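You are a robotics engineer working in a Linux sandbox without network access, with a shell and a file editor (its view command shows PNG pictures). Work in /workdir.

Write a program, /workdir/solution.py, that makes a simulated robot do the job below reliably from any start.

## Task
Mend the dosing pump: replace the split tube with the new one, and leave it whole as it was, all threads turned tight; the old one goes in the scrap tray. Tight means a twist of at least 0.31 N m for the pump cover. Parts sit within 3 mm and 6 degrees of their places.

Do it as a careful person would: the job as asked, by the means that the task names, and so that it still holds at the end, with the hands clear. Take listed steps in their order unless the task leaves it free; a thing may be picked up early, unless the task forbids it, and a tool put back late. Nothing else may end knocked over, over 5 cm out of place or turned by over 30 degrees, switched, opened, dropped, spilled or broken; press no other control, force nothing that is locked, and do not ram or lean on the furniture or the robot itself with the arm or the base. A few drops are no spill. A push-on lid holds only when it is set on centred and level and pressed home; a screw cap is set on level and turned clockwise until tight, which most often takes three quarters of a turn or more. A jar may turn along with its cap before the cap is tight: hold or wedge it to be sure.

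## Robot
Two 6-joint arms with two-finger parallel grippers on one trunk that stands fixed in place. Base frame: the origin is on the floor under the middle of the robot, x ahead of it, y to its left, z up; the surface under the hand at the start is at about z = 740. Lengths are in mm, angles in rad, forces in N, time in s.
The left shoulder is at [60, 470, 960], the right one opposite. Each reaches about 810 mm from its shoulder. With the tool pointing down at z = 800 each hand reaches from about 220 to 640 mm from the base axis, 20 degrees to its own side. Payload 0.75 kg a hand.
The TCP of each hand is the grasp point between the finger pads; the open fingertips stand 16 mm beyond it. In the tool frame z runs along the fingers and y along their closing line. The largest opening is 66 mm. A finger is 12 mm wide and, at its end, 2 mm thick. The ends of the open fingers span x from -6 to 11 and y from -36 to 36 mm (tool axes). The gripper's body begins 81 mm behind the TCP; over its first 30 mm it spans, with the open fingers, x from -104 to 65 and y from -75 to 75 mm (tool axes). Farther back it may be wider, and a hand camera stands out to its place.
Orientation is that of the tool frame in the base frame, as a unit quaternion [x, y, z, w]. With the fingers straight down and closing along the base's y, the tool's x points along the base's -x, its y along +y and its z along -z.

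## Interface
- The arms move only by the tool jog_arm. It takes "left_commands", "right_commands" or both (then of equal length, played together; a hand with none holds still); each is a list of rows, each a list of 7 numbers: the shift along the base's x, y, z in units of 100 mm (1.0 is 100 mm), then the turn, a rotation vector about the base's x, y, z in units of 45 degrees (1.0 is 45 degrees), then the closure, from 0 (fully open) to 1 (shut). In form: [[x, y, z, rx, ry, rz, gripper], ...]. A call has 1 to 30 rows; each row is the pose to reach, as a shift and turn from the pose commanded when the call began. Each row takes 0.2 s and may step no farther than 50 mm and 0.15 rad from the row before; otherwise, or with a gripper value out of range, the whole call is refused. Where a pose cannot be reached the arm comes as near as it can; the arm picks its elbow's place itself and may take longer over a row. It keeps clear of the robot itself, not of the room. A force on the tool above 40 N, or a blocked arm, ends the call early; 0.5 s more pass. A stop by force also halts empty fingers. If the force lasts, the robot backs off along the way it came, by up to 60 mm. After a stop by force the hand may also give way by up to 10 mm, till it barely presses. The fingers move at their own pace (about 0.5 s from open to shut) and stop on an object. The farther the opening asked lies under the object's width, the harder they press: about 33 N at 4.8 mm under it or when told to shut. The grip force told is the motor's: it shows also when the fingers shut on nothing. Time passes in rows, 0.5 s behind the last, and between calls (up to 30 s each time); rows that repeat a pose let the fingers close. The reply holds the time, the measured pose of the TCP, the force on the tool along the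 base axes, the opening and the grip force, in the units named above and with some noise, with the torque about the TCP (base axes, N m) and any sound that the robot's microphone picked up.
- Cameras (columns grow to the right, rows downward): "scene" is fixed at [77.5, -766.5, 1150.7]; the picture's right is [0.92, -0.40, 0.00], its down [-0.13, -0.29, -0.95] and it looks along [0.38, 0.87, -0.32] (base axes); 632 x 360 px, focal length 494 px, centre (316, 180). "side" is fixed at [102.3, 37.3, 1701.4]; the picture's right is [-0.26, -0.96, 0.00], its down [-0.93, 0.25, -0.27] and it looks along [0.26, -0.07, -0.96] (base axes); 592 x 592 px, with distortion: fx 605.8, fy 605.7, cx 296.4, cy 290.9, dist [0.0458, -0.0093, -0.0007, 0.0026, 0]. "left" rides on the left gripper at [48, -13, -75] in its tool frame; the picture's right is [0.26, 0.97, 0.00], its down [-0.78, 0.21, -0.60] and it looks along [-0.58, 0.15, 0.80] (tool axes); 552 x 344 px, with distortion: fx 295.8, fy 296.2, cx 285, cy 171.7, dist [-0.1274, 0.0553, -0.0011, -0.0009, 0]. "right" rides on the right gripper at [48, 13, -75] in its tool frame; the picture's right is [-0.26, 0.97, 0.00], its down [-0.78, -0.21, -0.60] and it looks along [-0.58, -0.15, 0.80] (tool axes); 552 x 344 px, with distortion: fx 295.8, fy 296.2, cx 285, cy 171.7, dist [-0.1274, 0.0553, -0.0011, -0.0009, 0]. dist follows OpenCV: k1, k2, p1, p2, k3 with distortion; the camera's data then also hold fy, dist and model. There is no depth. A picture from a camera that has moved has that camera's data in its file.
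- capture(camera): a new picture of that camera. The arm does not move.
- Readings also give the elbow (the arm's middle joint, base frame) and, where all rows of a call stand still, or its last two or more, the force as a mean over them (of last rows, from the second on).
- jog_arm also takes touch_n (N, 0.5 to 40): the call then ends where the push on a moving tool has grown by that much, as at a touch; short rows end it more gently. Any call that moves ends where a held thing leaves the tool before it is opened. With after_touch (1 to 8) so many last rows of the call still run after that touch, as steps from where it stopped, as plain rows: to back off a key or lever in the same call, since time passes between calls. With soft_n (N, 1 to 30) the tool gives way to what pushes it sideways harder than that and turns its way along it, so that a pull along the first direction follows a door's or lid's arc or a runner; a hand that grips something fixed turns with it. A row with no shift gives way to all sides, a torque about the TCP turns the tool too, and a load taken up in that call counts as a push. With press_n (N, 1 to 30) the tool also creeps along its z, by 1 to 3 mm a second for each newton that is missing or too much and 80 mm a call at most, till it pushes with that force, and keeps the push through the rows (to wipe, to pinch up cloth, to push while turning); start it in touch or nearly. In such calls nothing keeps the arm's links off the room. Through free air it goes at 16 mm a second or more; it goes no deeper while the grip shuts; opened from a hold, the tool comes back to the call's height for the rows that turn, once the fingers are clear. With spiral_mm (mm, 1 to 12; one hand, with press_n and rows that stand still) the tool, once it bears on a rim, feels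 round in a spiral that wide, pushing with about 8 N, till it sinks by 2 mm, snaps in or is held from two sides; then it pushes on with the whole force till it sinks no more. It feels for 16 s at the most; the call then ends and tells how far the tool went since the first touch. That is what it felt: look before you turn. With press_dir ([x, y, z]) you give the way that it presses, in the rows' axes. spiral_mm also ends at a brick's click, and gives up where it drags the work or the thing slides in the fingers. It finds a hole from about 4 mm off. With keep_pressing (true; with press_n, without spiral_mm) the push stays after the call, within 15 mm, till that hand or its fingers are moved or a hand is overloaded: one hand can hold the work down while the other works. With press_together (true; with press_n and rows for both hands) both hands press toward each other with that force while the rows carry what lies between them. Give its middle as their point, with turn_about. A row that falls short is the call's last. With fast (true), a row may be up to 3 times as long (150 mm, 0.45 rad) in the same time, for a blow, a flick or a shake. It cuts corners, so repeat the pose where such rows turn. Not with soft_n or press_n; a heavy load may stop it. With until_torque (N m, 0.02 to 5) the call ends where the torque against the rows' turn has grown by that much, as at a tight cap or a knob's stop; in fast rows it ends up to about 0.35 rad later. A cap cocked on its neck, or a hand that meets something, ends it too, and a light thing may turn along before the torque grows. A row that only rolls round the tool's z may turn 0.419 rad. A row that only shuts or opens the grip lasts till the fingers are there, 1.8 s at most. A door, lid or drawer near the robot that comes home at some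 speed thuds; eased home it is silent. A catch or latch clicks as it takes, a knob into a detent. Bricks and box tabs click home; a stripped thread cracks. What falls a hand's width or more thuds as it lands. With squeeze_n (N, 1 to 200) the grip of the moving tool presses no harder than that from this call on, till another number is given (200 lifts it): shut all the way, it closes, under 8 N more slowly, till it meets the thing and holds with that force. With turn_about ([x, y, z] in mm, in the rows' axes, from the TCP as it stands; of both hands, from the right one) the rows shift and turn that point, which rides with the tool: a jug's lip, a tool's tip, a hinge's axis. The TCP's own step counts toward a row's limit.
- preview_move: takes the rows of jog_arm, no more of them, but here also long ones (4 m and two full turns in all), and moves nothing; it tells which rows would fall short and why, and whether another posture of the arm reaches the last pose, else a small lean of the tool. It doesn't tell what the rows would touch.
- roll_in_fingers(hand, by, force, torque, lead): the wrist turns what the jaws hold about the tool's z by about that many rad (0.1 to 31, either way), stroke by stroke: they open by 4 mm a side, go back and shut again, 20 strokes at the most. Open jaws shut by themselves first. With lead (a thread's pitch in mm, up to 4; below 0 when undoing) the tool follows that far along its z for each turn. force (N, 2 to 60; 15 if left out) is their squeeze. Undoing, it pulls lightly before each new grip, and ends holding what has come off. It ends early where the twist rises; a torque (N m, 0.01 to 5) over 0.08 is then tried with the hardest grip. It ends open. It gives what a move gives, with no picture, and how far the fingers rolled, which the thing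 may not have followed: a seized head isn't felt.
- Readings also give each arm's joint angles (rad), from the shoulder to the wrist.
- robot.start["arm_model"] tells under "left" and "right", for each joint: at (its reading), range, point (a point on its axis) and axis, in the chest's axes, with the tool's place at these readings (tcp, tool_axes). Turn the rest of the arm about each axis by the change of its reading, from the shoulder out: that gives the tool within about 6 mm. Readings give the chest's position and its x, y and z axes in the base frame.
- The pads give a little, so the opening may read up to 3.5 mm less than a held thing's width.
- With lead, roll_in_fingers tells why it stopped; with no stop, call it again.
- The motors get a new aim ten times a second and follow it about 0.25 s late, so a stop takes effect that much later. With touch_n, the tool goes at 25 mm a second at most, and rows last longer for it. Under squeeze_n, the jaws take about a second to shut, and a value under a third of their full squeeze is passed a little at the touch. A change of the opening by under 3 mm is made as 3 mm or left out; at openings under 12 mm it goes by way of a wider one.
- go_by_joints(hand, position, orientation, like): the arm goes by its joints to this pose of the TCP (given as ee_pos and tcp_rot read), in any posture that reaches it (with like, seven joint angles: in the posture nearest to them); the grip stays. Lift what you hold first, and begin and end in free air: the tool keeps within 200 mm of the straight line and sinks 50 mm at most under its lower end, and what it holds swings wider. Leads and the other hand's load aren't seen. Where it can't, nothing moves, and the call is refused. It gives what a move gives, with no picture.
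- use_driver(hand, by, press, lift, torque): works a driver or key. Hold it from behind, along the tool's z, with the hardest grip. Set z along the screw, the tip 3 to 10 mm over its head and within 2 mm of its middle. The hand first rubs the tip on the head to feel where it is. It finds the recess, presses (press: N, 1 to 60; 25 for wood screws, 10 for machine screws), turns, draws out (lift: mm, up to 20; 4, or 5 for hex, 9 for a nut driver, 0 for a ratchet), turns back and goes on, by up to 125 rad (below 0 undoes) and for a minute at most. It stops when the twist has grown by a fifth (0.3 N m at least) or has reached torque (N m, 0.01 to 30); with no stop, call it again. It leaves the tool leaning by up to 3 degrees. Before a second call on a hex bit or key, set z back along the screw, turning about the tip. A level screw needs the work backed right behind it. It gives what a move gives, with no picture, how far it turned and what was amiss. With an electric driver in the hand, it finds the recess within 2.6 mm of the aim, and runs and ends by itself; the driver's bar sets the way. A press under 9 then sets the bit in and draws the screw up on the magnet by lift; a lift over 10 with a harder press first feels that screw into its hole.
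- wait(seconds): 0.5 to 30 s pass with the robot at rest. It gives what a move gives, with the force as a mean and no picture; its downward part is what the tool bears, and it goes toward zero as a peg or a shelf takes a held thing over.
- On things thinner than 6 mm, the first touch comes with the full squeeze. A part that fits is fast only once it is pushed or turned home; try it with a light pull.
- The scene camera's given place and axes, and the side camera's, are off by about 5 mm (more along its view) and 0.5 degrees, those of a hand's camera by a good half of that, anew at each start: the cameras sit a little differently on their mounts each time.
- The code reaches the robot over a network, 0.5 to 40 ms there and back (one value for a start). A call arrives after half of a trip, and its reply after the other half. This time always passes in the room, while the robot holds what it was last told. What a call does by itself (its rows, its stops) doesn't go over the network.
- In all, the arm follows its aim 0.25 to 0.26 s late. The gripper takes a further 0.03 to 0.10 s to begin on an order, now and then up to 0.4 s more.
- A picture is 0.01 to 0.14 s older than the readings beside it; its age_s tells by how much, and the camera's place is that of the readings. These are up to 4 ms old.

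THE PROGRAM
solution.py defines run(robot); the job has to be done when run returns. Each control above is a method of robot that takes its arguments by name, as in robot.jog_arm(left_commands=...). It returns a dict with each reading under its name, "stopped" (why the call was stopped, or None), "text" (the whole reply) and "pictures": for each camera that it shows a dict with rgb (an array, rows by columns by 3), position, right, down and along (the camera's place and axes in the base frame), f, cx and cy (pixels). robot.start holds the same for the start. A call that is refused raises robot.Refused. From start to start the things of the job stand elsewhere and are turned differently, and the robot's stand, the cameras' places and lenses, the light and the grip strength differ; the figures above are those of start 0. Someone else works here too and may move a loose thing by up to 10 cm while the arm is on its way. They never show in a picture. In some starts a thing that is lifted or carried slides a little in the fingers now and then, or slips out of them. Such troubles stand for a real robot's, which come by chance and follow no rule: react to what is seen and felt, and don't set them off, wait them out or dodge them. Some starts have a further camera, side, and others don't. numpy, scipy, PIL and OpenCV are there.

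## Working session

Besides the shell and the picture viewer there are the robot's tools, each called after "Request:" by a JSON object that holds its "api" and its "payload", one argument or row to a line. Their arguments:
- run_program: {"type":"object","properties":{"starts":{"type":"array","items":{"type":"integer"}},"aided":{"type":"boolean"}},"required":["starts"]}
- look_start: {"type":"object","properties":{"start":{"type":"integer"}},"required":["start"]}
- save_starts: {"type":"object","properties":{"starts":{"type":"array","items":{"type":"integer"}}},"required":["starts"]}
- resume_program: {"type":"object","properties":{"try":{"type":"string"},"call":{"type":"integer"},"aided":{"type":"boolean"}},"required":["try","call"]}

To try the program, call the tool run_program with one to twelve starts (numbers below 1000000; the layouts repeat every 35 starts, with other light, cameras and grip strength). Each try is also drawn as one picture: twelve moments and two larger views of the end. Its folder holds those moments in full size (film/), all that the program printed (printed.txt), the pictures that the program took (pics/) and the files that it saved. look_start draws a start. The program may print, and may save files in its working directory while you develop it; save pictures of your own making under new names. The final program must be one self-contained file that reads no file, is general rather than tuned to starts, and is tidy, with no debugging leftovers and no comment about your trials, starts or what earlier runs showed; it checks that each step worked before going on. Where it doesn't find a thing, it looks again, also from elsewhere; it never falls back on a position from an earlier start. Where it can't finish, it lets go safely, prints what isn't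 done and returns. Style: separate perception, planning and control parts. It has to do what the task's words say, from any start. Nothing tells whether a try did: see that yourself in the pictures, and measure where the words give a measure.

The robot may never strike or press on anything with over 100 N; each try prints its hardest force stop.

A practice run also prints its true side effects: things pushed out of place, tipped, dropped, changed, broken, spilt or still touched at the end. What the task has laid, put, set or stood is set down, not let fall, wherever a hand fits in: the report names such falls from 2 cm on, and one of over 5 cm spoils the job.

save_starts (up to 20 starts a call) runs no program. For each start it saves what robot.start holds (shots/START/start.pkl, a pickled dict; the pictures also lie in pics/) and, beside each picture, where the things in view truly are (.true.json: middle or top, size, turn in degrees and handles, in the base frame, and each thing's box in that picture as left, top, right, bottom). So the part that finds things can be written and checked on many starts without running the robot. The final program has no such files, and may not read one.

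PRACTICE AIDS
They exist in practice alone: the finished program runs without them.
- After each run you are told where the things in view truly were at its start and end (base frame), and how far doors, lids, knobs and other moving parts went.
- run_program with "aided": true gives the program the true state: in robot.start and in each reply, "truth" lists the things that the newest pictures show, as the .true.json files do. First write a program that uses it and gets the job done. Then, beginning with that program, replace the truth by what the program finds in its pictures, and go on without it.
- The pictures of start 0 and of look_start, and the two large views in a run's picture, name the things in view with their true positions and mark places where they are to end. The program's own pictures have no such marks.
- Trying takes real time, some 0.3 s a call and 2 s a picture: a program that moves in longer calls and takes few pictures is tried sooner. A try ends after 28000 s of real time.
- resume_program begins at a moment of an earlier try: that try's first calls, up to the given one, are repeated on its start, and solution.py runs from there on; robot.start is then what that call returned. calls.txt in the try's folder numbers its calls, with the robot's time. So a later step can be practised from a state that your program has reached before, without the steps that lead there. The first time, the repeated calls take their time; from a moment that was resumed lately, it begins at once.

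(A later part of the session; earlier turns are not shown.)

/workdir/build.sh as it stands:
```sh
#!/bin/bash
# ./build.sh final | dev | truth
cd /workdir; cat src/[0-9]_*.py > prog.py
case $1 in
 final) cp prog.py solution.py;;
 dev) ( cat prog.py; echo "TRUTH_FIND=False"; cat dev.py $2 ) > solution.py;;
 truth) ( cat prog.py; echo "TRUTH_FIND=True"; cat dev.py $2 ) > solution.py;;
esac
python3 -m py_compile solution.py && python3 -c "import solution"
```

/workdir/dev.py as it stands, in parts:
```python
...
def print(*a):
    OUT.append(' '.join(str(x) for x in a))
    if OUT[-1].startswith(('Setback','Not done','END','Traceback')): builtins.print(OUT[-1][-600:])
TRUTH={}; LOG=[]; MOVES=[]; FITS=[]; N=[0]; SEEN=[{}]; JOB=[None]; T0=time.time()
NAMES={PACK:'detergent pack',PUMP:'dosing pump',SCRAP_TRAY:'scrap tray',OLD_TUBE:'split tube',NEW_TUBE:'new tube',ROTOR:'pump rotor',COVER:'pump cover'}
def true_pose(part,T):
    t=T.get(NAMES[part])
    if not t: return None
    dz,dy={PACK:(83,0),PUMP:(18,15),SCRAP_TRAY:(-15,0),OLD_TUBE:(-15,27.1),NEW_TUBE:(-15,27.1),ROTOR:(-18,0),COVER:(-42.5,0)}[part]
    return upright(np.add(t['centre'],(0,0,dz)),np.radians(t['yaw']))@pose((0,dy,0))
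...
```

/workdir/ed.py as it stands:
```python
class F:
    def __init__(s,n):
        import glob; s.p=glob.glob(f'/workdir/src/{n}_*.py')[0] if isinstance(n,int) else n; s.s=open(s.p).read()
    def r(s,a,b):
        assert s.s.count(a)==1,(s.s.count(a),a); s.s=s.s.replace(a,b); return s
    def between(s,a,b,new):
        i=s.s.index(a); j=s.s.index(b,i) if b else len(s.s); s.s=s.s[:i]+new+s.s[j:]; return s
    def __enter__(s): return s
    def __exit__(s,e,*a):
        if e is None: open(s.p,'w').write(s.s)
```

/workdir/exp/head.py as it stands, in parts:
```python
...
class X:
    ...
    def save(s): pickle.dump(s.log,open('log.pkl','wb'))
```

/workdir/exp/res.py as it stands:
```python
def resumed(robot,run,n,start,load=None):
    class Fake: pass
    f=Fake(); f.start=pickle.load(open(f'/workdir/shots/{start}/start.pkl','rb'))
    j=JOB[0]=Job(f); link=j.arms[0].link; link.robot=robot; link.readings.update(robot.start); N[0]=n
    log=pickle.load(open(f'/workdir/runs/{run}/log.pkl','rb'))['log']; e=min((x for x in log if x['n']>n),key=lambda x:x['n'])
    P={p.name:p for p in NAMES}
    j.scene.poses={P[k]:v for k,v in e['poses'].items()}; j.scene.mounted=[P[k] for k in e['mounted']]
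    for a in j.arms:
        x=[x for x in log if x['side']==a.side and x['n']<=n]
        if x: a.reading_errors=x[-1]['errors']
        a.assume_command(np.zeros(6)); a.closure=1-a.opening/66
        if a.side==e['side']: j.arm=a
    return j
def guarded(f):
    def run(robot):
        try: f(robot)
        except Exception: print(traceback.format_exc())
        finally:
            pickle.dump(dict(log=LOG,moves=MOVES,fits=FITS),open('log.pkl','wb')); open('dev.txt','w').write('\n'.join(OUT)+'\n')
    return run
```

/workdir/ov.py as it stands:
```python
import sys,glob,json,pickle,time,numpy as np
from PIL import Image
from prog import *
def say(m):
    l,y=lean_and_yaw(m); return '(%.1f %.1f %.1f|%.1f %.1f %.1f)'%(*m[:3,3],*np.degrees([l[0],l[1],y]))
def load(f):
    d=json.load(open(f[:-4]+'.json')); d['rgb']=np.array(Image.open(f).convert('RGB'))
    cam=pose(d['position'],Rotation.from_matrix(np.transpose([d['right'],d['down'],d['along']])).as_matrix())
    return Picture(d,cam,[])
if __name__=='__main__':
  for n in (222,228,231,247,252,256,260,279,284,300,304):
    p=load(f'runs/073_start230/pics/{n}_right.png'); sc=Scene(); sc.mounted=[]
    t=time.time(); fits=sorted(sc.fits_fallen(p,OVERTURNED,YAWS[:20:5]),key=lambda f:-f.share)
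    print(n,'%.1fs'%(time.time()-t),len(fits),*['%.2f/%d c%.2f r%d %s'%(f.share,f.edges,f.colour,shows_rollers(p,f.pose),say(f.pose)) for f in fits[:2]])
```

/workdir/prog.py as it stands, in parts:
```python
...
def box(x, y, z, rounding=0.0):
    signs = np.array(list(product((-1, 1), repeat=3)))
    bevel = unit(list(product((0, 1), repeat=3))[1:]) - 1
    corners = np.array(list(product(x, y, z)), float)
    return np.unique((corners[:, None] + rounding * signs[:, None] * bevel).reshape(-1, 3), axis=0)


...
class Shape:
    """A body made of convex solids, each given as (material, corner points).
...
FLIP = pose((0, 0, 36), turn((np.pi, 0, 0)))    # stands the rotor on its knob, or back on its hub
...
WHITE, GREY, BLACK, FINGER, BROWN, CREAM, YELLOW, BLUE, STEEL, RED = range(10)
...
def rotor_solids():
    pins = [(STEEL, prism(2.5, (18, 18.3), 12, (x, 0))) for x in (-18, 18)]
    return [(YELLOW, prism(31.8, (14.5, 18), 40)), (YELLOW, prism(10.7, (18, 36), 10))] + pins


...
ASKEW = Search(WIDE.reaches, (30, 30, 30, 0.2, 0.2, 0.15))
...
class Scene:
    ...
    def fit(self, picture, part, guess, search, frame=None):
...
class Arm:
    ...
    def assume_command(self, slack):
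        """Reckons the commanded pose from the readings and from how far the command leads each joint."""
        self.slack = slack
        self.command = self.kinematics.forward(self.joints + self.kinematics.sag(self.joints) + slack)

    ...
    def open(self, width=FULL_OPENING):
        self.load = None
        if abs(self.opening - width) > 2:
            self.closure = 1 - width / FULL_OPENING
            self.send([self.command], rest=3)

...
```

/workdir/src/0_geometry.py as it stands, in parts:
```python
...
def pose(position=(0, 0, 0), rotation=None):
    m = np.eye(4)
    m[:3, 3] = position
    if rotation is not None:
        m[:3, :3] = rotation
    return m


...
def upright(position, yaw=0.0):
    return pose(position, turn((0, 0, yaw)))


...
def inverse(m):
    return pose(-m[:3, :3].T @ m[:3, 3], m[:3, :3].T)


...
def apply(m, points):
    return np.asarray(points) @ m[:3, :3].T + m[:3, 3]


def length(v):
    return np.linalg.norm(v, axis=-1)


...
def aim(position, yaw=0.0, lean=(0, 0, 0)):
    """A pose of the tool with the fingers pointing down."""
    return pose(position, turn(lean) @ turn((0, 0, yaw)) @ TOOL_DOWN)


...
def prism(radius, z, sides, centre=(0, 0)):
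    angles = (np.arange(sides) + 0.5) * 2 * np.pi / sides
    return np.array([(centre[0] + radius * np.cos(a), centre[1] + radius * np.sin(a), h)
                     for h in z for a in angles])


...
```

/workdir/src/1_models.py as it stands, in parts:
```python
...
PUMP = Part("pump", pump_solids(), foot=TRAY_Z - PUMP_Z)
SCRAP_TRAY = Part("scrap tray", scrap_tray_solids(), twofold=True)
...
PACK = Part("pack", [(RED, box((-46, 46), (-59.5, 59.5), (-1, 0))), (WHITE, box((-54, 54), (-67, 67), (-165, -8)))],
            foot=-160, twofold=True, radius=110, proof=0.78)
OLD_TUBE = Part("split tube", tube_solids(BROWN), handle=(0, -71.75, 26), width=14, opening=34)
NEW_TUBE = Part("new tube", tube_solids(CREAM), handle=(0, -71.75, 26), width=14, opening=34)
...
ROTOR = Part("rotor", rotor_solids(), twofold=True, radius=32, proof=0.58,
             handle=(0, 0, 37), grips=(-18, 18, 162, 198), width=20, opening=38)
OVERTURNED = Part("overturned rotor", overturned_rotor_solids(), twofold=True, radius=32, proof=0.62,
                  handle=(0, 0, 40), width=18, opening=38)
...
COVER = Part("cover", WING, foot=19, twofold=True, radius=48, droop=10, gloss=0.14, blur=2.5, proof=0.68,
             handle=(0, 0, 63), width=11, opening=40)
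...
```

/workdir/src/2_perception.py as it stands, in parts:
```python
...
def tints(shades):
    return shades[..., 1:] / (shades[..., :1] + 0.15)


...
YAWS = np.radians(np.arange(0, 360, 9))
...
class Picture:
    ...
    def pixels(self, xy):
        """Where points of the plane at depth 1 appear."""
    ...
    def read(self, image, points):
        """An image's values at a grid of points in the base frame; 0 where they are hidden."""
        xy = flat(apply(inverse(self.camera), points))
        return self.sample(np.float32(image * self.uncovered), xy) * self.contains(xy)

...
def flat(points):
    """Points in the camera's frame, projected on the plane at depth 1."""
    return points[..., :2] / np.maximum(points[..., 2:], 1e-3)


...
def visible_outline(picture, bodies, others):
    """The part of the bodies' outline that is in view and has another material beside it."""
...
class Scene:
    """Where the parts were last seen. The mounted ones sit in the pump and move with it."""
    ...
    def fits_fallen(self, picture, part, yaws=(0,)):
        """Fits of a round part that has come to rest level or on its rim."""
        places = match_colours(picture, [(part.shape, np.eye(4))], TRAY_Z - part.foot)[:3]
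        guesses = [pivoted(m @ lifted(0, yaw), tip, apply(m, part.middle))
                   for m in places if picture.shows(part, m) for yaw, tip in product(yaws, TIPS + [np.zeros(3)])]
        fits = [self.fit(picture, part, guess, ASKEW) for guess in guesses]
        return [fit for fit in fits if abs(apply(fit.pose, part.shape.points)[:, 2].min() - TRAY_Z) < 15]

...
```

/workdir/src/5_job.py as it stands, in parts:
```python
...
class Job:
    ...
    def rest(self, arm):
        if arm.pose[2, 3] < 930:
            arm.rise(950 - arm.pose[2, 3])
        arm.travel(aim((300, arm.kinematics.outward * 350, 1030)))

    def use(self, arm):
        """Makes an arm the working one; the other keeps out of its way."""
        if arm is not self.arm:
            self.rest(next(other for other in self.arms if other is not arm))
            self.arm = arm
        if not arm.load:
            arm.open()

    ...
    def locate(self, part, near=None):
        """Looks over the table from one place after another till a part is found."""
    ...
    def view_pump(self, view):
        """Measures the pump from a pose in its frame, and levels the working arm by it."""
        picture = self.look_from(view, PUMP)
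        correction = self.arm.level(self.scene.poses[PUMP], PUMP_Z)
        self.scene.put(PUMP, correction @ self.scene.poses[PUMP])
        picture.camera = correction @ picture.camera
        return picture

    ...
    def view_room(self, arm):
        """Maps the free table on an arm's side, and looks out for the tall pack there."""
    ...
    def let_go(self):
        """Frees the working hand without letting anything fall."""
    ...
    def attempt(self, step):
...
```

View /workdir/v/ov.png

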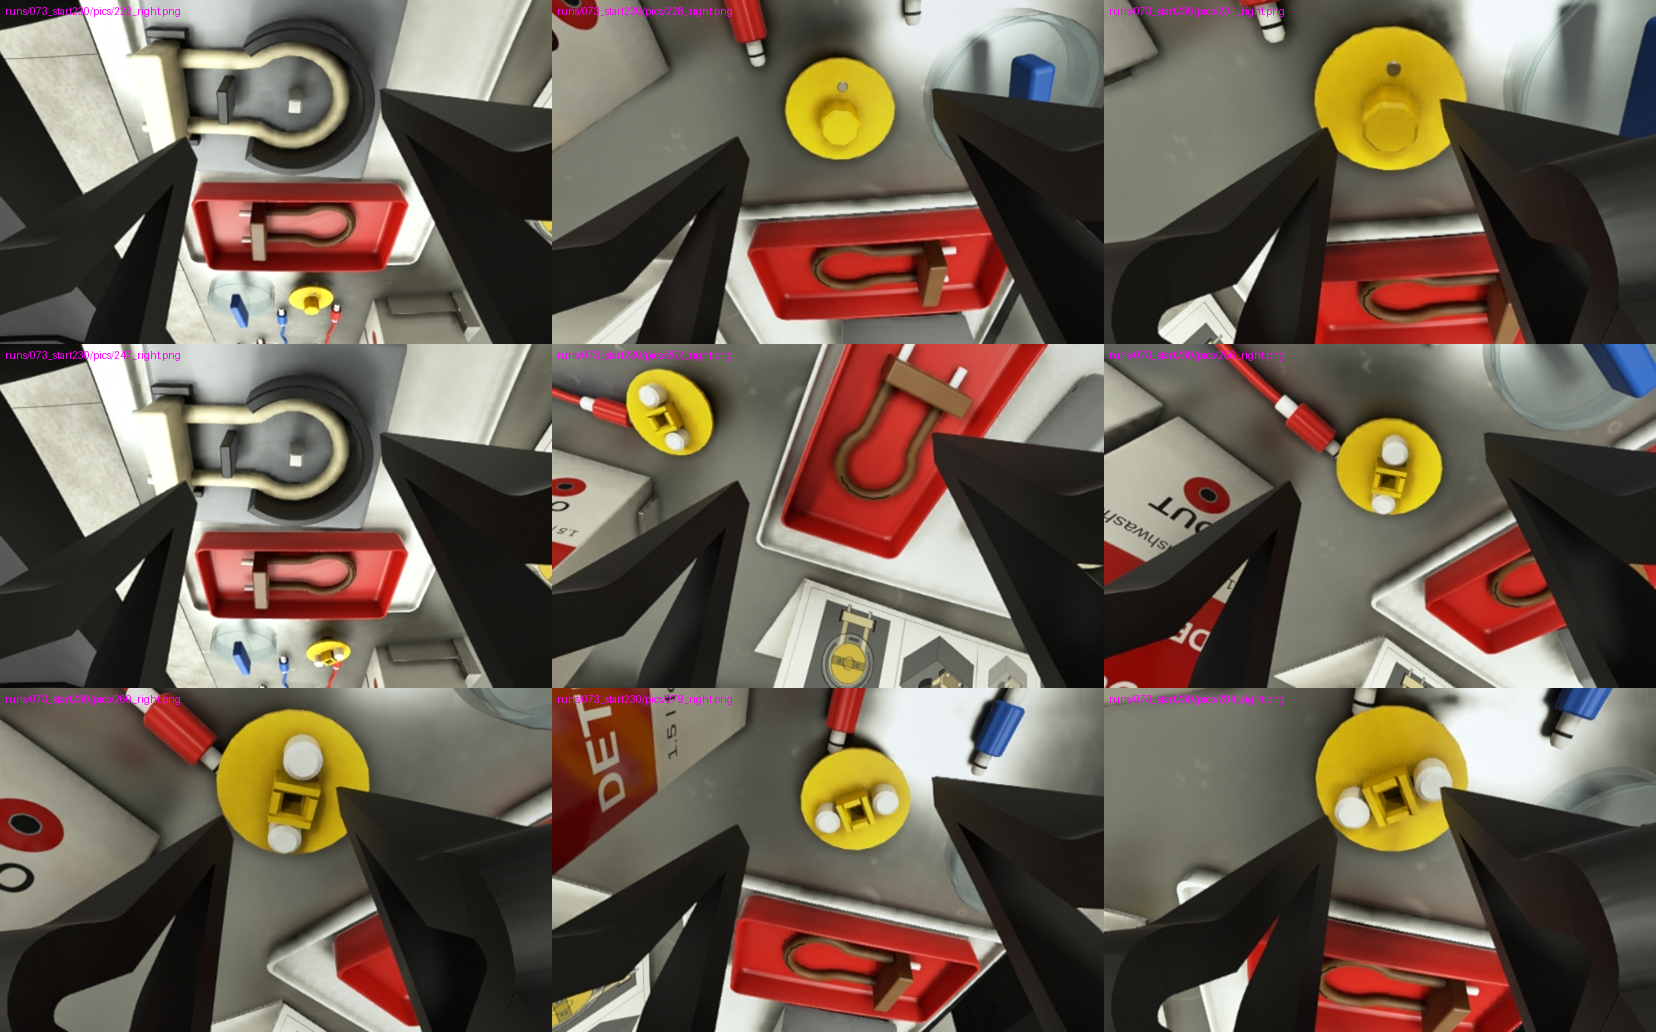

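```bash
cd /workdir && cat > ov2.py <<'EOF'
from ov import *
import cv2
tiles=[]
for n in (252,256,260,279,284,304):
    f=f'runs/073_start230/pics/{n}_right.png'; p=load(f); sc=Scene(); sc.mounted=[]
    fits=sorted(sc.fits_fallen(p,OVERTURNED,YAWS[:20:5]),key=lambda f:-f.share)
    m=inverse(p.camera)@fits[0].pose
    o=visible_outline(p,[(OVERTURNED.shape,m)],[])
    px=p.pixels(flat(o.points)); c=px.mean(0); r=int(np.ptp(px,axis=0).max()*0.65)
    img=np.array(Image.open(f).convert('RGB')); S=500/(2*r)
    M=np.array([[S,0,250-S*c[0]],[0,S,250-S*c[1]]]); t=cv2.warpAffine(img,M,(500,500),flags=cv2.INTER_CUBIC)
    for q in px: cv2.circle(t,tuple(int(v) for v in M@np.r_[q,1]),1,(255,0,255),-1)
    ends=np.array([prism(4,(35,),8,(x,0)) for x in (-18,18)]).reshape(-1,3)
    for q in p.pixels(flat(apply(m,ends))): cv2.circle(t,tuple(int(v) for v in M@np.r_[q,1]),2,(0,0,255),-1)
    print(n,fits[0].share,p.read(length(tints(p.shades)),apply(fits[0].pose,ends)[None]).round(2))
    tiles.append(t)
Image.fromarray(np.vstack([np.hstack(tiles[:3]),np.hstack(tiles[3:])])).save('v/ov2.png')
EOF
python3 ov2.py
```

```text
252 0.7682119205298014 [[0.03 0.38 0.75 0.72 0.22 0.05 0.05 0.06 0.06 0.05 0.05 0.05 0.04 0.03
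  0.04 0.05]]
256 0.8590604026845637 [[0.05 0.05 0.05 0.05 0.05 0.05 0.05 0.05 0.01 0.06 0.06 0.07 0.07 0.06
  0.03 0.02]]
260 0.7831858407079646 [[0.06 0.06 0.07 0.07 0.07 0.06 0.06 0.06 0.06 0.06 0.05 0.05 0.05 0.05
  0.02 0.1 ]]
279 0.7687861271676301 [[0.04 0.04 0.03 0.05 0.17 0.07 0.03 0.04 0.04 0.04 0.03 0.04 0.05 0.04
  0.04 0.05]]
284 0.6910569105691057 [[0.05 0.05 0.28 0.05 0.06 0.06 0.05 0.04 0.03 0.05 0.07 0.07 0.07 0.07
  0.05 0.03]]
304 0.6533864541832669 [[0.04 0.03 0.02 0.18 0.22 0.03 0.04 0.04 0.02 0.04 0.05 0.05 0.05 0.05
  0.03 0.02]]
```

View /workdir/v/ov2.png

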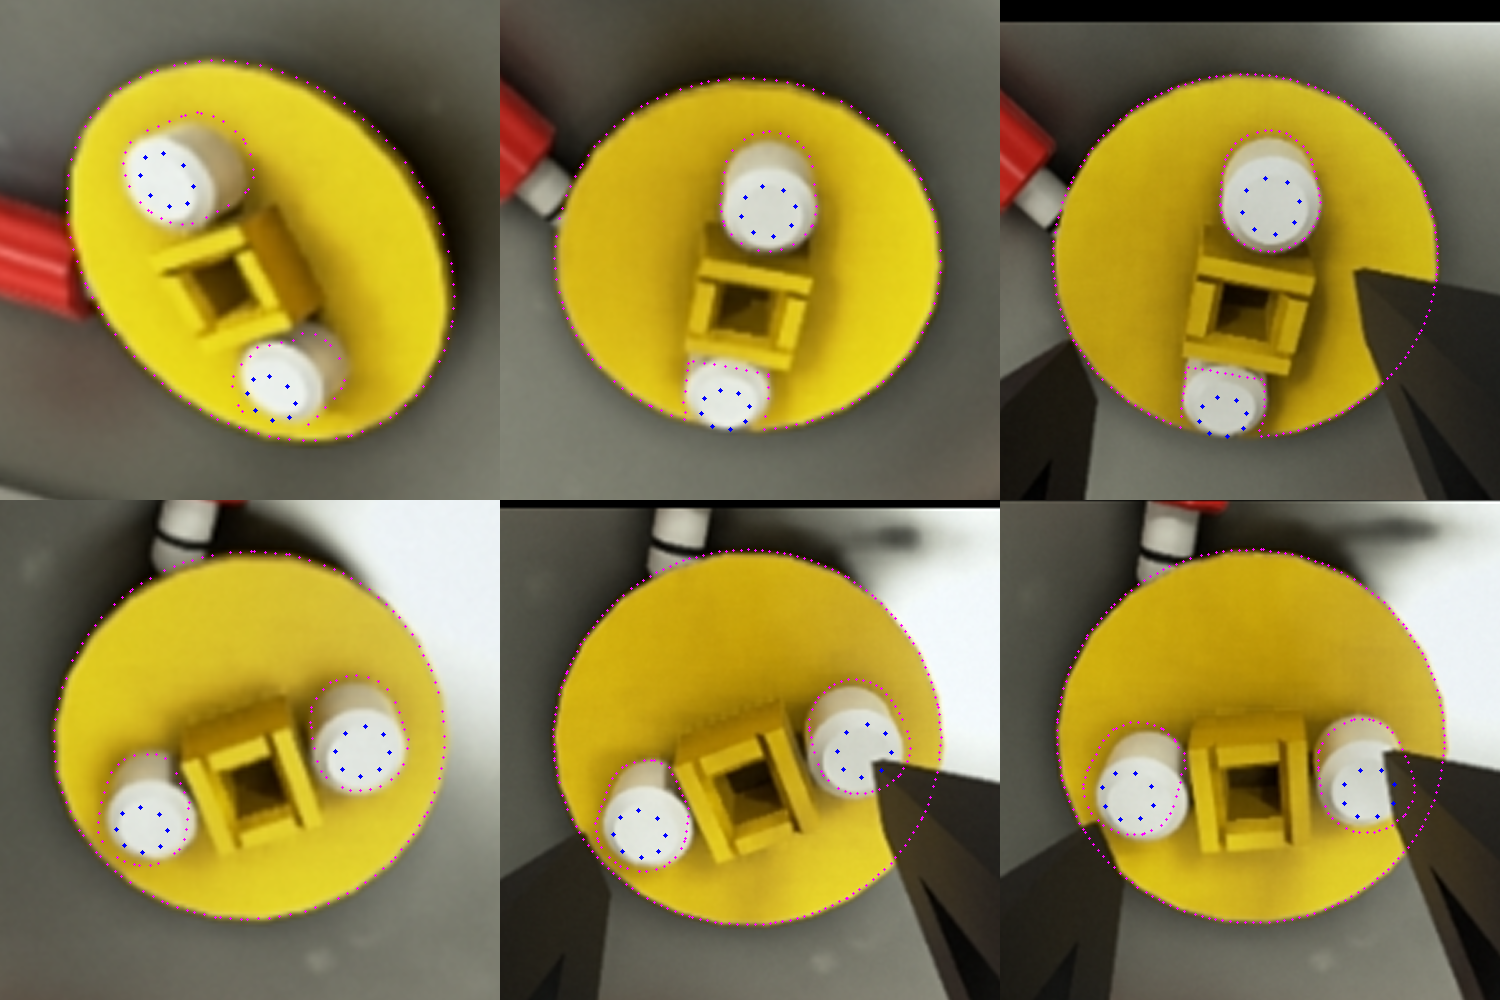

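```bash
cd /workdir && cat > ov3.py <<'EOF'
from ov import *
import prog
P=[]
for n in (252,256,260,279,284,300,304):
    p=load(f'runs/073_start230/pics/{n}_right.png'); sc=Scene(); sc.mounted=[]
    fits=sorted(sc.fits_fallen(p,OVERTURNED,YAWS[:20:5]),key=lambda f:-f.share); P.append((p,fits[0].pose))
res=[]
for x,r,z,h in product((16.5,17,17.5,18),(6.3,6.6,7),(1,2,3),(8,9)):
    rollers=[(WHITE, prism(r,(z,14.5),16,(s*x,0))) for s in (-1,1)]; hub=(YELLOW,box((-h,h),(-h,h),(0,14.5)))
    OVERTURNED.shape=Shape([(m,apply(FLIP,p)) for m,p in rotor_solids()+rollers+[hub]])
    s=[sc.fit(p,OVERTURNED,m,ASKEW).share for p,m in P]; res.append((np.mean(s),x,r,z,h,np.round(s,2)))
for q in sorted(res,key=lambda q:-q[0])[:8]: print(q)
EOF
python3 ov3.py
```

```text
(np.float64(0.8703511065438543), 17, 6.6, 3, 8, array([0.86, 0.96, 0.89, 0.9 , 0.81, 0.88, 0.79]))
(np.float64(0.8607083029114725), 17, 6.6, 3, 9, array([0.87, 0.93, 0.84, 0.91, 0.81, 0.87, 0.8 ]))
(np.float64(0.8554411176304345), 16.5, 6.6, 3, 9, array([0.87, 0.92, 0.81, 0.89, 0.82, 0.87, 0.8 ]))
(np.float64(0.8535519623586822), 17, 6.6, 2, 9, array([0.8 , 0.93, 0.85, 0.9 , 0.82, 0.88, 0.78]))
(np.float64(0.8530569404244944), 17, 6.6, 2, 8, array([0.8 , 0.98, 0.89, 0.87, 0.78, 0.87, 0.78]))
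(np.float64(0.8522405927852104), 16.5, 6.6, 2, 9, array([0.81, 0.91, 0.85, 0.87, 0.81, 0.9 , 0.8 ]))
(np.float64(0.8481281607907392), 16.5, 6.6, 3, 8, array([0.85, 0.95, 0.85, 0.85, 0.81, 0.85, 0.76]))
(np.float64(0.8473971860828564), 16.5, 6.6, 1, 9, array([0.78, 0.91, 0.92, 0.86, 0.78, 0.91, 0.78]))
```

```bash
cd /workdir && PYTHONPATH=. python3 - <<'EOF'
from ed import F
with F(1) as f:
    f.r("prism(7, (2, 14.5), 16, (x, 0))) for x in (-18, 18)]","prism(6.6, (2.5, 14.5), 16, (x, 0))) for x in (-17, 17)]")
    f.r("box((-9, 9), (-9, 9), (0, 14.5))","box((-8.5, 8.5), (-8.5, 8.5), (0, 14.5))")
    f.r("handle=(0, 0, 40), width=18, opening=38)","handle=(0, 0, 40), width=17, opening=38)")
with F(2) as f:
    f.r("prism(4, (35,), 8, (x, 0)) for x in (-18, 18)]","prism(3.5, (33.5,), 8, (x, 0)) for x in (-17, 17)]")
EOF
sed -i "s/^NAMES={PACK/NAMES={OVERTURNED:'pump rotor',PACK/; s/dz,dy={PACK:(83,0)/dz,dy={OVERTURNED:(-18,0),PACK:(83,0)/" dev.py
cat > exp/z1.py <<'EOF'
exec(open('/workdir/exp/res.py').read())
@guarded
def run(robot):
    class Fake: pass
    f=Fake(); f.start=pickle.load(open('/workdir/shots/230/start.pkl','rb'))
    j=JOB[0]=Job(f); link=j.arms[0].link; link.robot=robot; link.readings.update(robot.start)
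    for a in j.arms:
        a.assume_command(np.zeros(6)); a.closure=1-a.opening/66
    j.arm=j.arms[1]; sc=j.scene; sc.mounted=[NEW_TUBE]; j.wound=0.0
    p=upright((384,-97,807),np.radians(-95))
    sc.poses={PUMP:p,NEW_TUBE:p,COVER:upright((305,-420,721),np.radians(0)),OLD_TUBE:upright((388,-271,749),np.radians(-92))@pose((0,29,0)),
              SCRAP_TRAY:upright((388,-271,745),np.radians(-92)),ROTOR:upright((404,-420,790),np.radians(-97)),PACK:upright((559,-504,905),0)}
    sc.rotor_fell=True
    j.let_go()
    for arm in j.arms:
        j.use(arm); x, y, _ = sc.poses[PUMP][:3, 3]
        j.view_pump(inverse(sc.poses[PUMP]) @ aim((x - 70, y + 95 * arm.kinematics.outward, 980)))
    j.view_room(j.arms[1]); j.locate(COVER)
    for name,step in [("rotor",j.fit_rotor),("cover",j.close_cover)]:
        if not j.attempt(step): builtins.print('Not done',name); break
        builtins.print('Done',name)
    j.rest(j.arm)
EOF
./build.sh dev exp/z1.py && python3 ov.py; sed -n 186,212p runs/073_start230/calls.txt
```

```text
222 2.0s 128 0.56/55 c0.46 r0 (349.4 -402.0 731.7|4.5 0.9 89.9) 0.50/56 c0.49 r0 (349.7 -404.5 731.7|1.9 0.9 -0.3)
228 3.0s 132 0.70/160 c0.66 r0 (410.3 -419.5 740.7|4.5 0.9 42.7) 0.70/160 c0.66 r0 (410.3 -419.5 740.7|4.5 0.9 42.7)
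231 3.9s 132 0.60/229 c0.55 r0 (407.0 -422.5 739.4|3.6 -0.4 91.6) 0.60/229 c0.54 r0 (407.1 -422.4 739.2|3.8 -0.6 91.8)
247 1.4s 88 0.65/57 c0.55 r1 (369.7 -422.8 731.2|3.3 1.0 -151.8) 0.64/56 c0.54 r1 (369.7 -423.0 731.2|3.0 1.2 28.2)
252 2.0s 77 0.88/154 c0.71 r1 (405.9 -430.2 738.4|2.5 -0.3 -153.9) 0.88/154 c0.70 r1 (405.9 -430.2 738.3|2.4 -0.2 26.1)
256 2.0s 81 0.97/153 c0.72 r1 (432.0 -434.0 747.2|4.5 -0.5 25.4) 0.97/153 c0.73 r1 (432.0 -434.1 747.4|4.1 -0.5 -154.4)
260 2.6s 84 0.87/227 c0.62 r1 (428.7 -433.1 745.4|3.2 0.1 -154.9) 0.87/227 c0.62 r1 (428.8 -433.1 745.4|3.3 -0.0 -155.0)
279 2.1s 88 0.92/171 c0.76 r1 (435.0 -426.9 746.3|4.9 -0.8 25.6) 0.92/170 c0.77 r1 (435.0 -426.7 746.2|5.1 -0.8 25.4)
284 2.6s 88 0.85/243 c0.71 r1 (430.2 -432.4 744.7|4.4 -0.4 -155.1) 0.85/242 c0.72 r1 (430.2 -432.4 744.7|4.2 -0.3 25.1)
300 2.1s 88 0.88/171 c0.74 r1 (433.3 -429.6 746.3|4.9 -1.3 7.8) 0.88/171 c0.73 r1 (433.2 -429.3 746.1|5.4 -1.0 7.9)
304 2.7s 88 0.81/244 c0.70 r1 (428.6 -434.3 744.8|4.3 0.1 -172.3) 0.81/247 c0.70 r1 (428.7 -434.3 744.8|4.4 -0.3 -172.6)
186 267.0 s capture
187 269.0 s jog_arm
188 270.6 s jog_arm
189 271.8 s jog_arm
190 271.8 s capture
191 273.6 s jog_arm
192 279.4 s jog_arm
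193 280.3 s jog_arm
194 282.2 s jog_arm
195 282.3 s capture
196 283.9 s jog_arm
197 285.3 s jog_arm
198 285.3 s capture
199 286.5 s jog_arm
200 287.6 s jog_arm
201 288.8 s jog_arm
202 289.9 s jog_arm
203 291.1 s jog_arm
204 292.8 s jog_arm
205 294.4 s jog_arm
206 297.5 s jog_arm
207 299.1 s jog_arm
208 300.4 s jog_arm
209 302.4 s jog_arm
210 303.9 s jog_arm
211 308.3 s jog_arm
212 309.4 s jog_arm
```

Request:
{"api": "resume_program", "payload": {
  "try": "073_start230",
  "call": 210,
  "aided": true
}}

```text
start 230: the program ran to its end; ended at 841 s after 338 calls; force stops 0; side effects: none; picture: runs/081_start230/film.png
truly, at the start (base frame, mm): dosing pump middle [369.0, -96.0, 789.0], turned -95.0 degrees; new tube middle [343.0, 39.0, 760.0], turned -92.0 degrees; pump rotor middle [384.0, -97.0, 825.0], turned -95.0 degrees; pump cover middle [384.0, -97.0, 849.0], turned -95.0 degrees; split tube middle [357.0, -95.0, 822.0], turned -95.0 degrees; scrap tray top [387.0, -271.0, 749.0], turned -92.0 degrees; scrap tray middle [387.0, -271.0, 760.0], turned -92.0 degrees; service tray middle [403.0, -124.0, 748.0], turned -92.0 degrees; blue coupling middle [361.0, -491.0, 748.0], turned 0.0 degrees; red coupling middle [447.0, -481.0, 748.0], turned 0.0 degrees; detergent pack middle [564.0, -505.0, 822.0], turned -90.0 degrees; pump leaflet middle [705.0, -90.0, 873.0], turned -98.0 degrees
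truly, at the end (base frame, mm): dosing pump middle [363.0, -83.0, 789.0], turned -96.0 degrees; new tube middle [353.0, -82.0, 822.0], turned -97.0 degrees; pump rotor middle [378.0, -85.0, 825.0], turned 84.0 degrees; pump cover middle [378.0, -85.0, 849.0], turned 80.0 degrees; split tube middle [390.0, -269.0, 764.0], turned -93.0 degrees; scrap tray top [388.0, -270.0, 749.0], turned -92.0 degrees; scrap tray middle [388.0, -270.0, 760.0], turned -92.0 degrees; blue coupling middle [361.0, -491.0, 748.0], turned 0.0 degrees; red coupling middle [447.0, -481.0, 748.0], turned 0.0 degrees; service tray middle [404.0, -123.0, 748.0], turned -92.0 degrees; detergent pack middle [564.0, -505.0, 822.0], turned -90.0 degrees; red coupling middle [318.0, -601.0, 748.0], turned 0.0 degrees; black plug middle [275.0, -633.0, 748.0], turned 180.0 degrees; rinse aid pack middle [564.0, -606.0, 822.0], turned -90.0 degrees; blue coupling middle [404.0, -651.0, 748.0], turned 0.0 degrees
Setback: the rotor lies upside down.
Setback: the pump is not where it was.
Done rotor
Setback: the cover slipped out of the fingers.
Done cover
```

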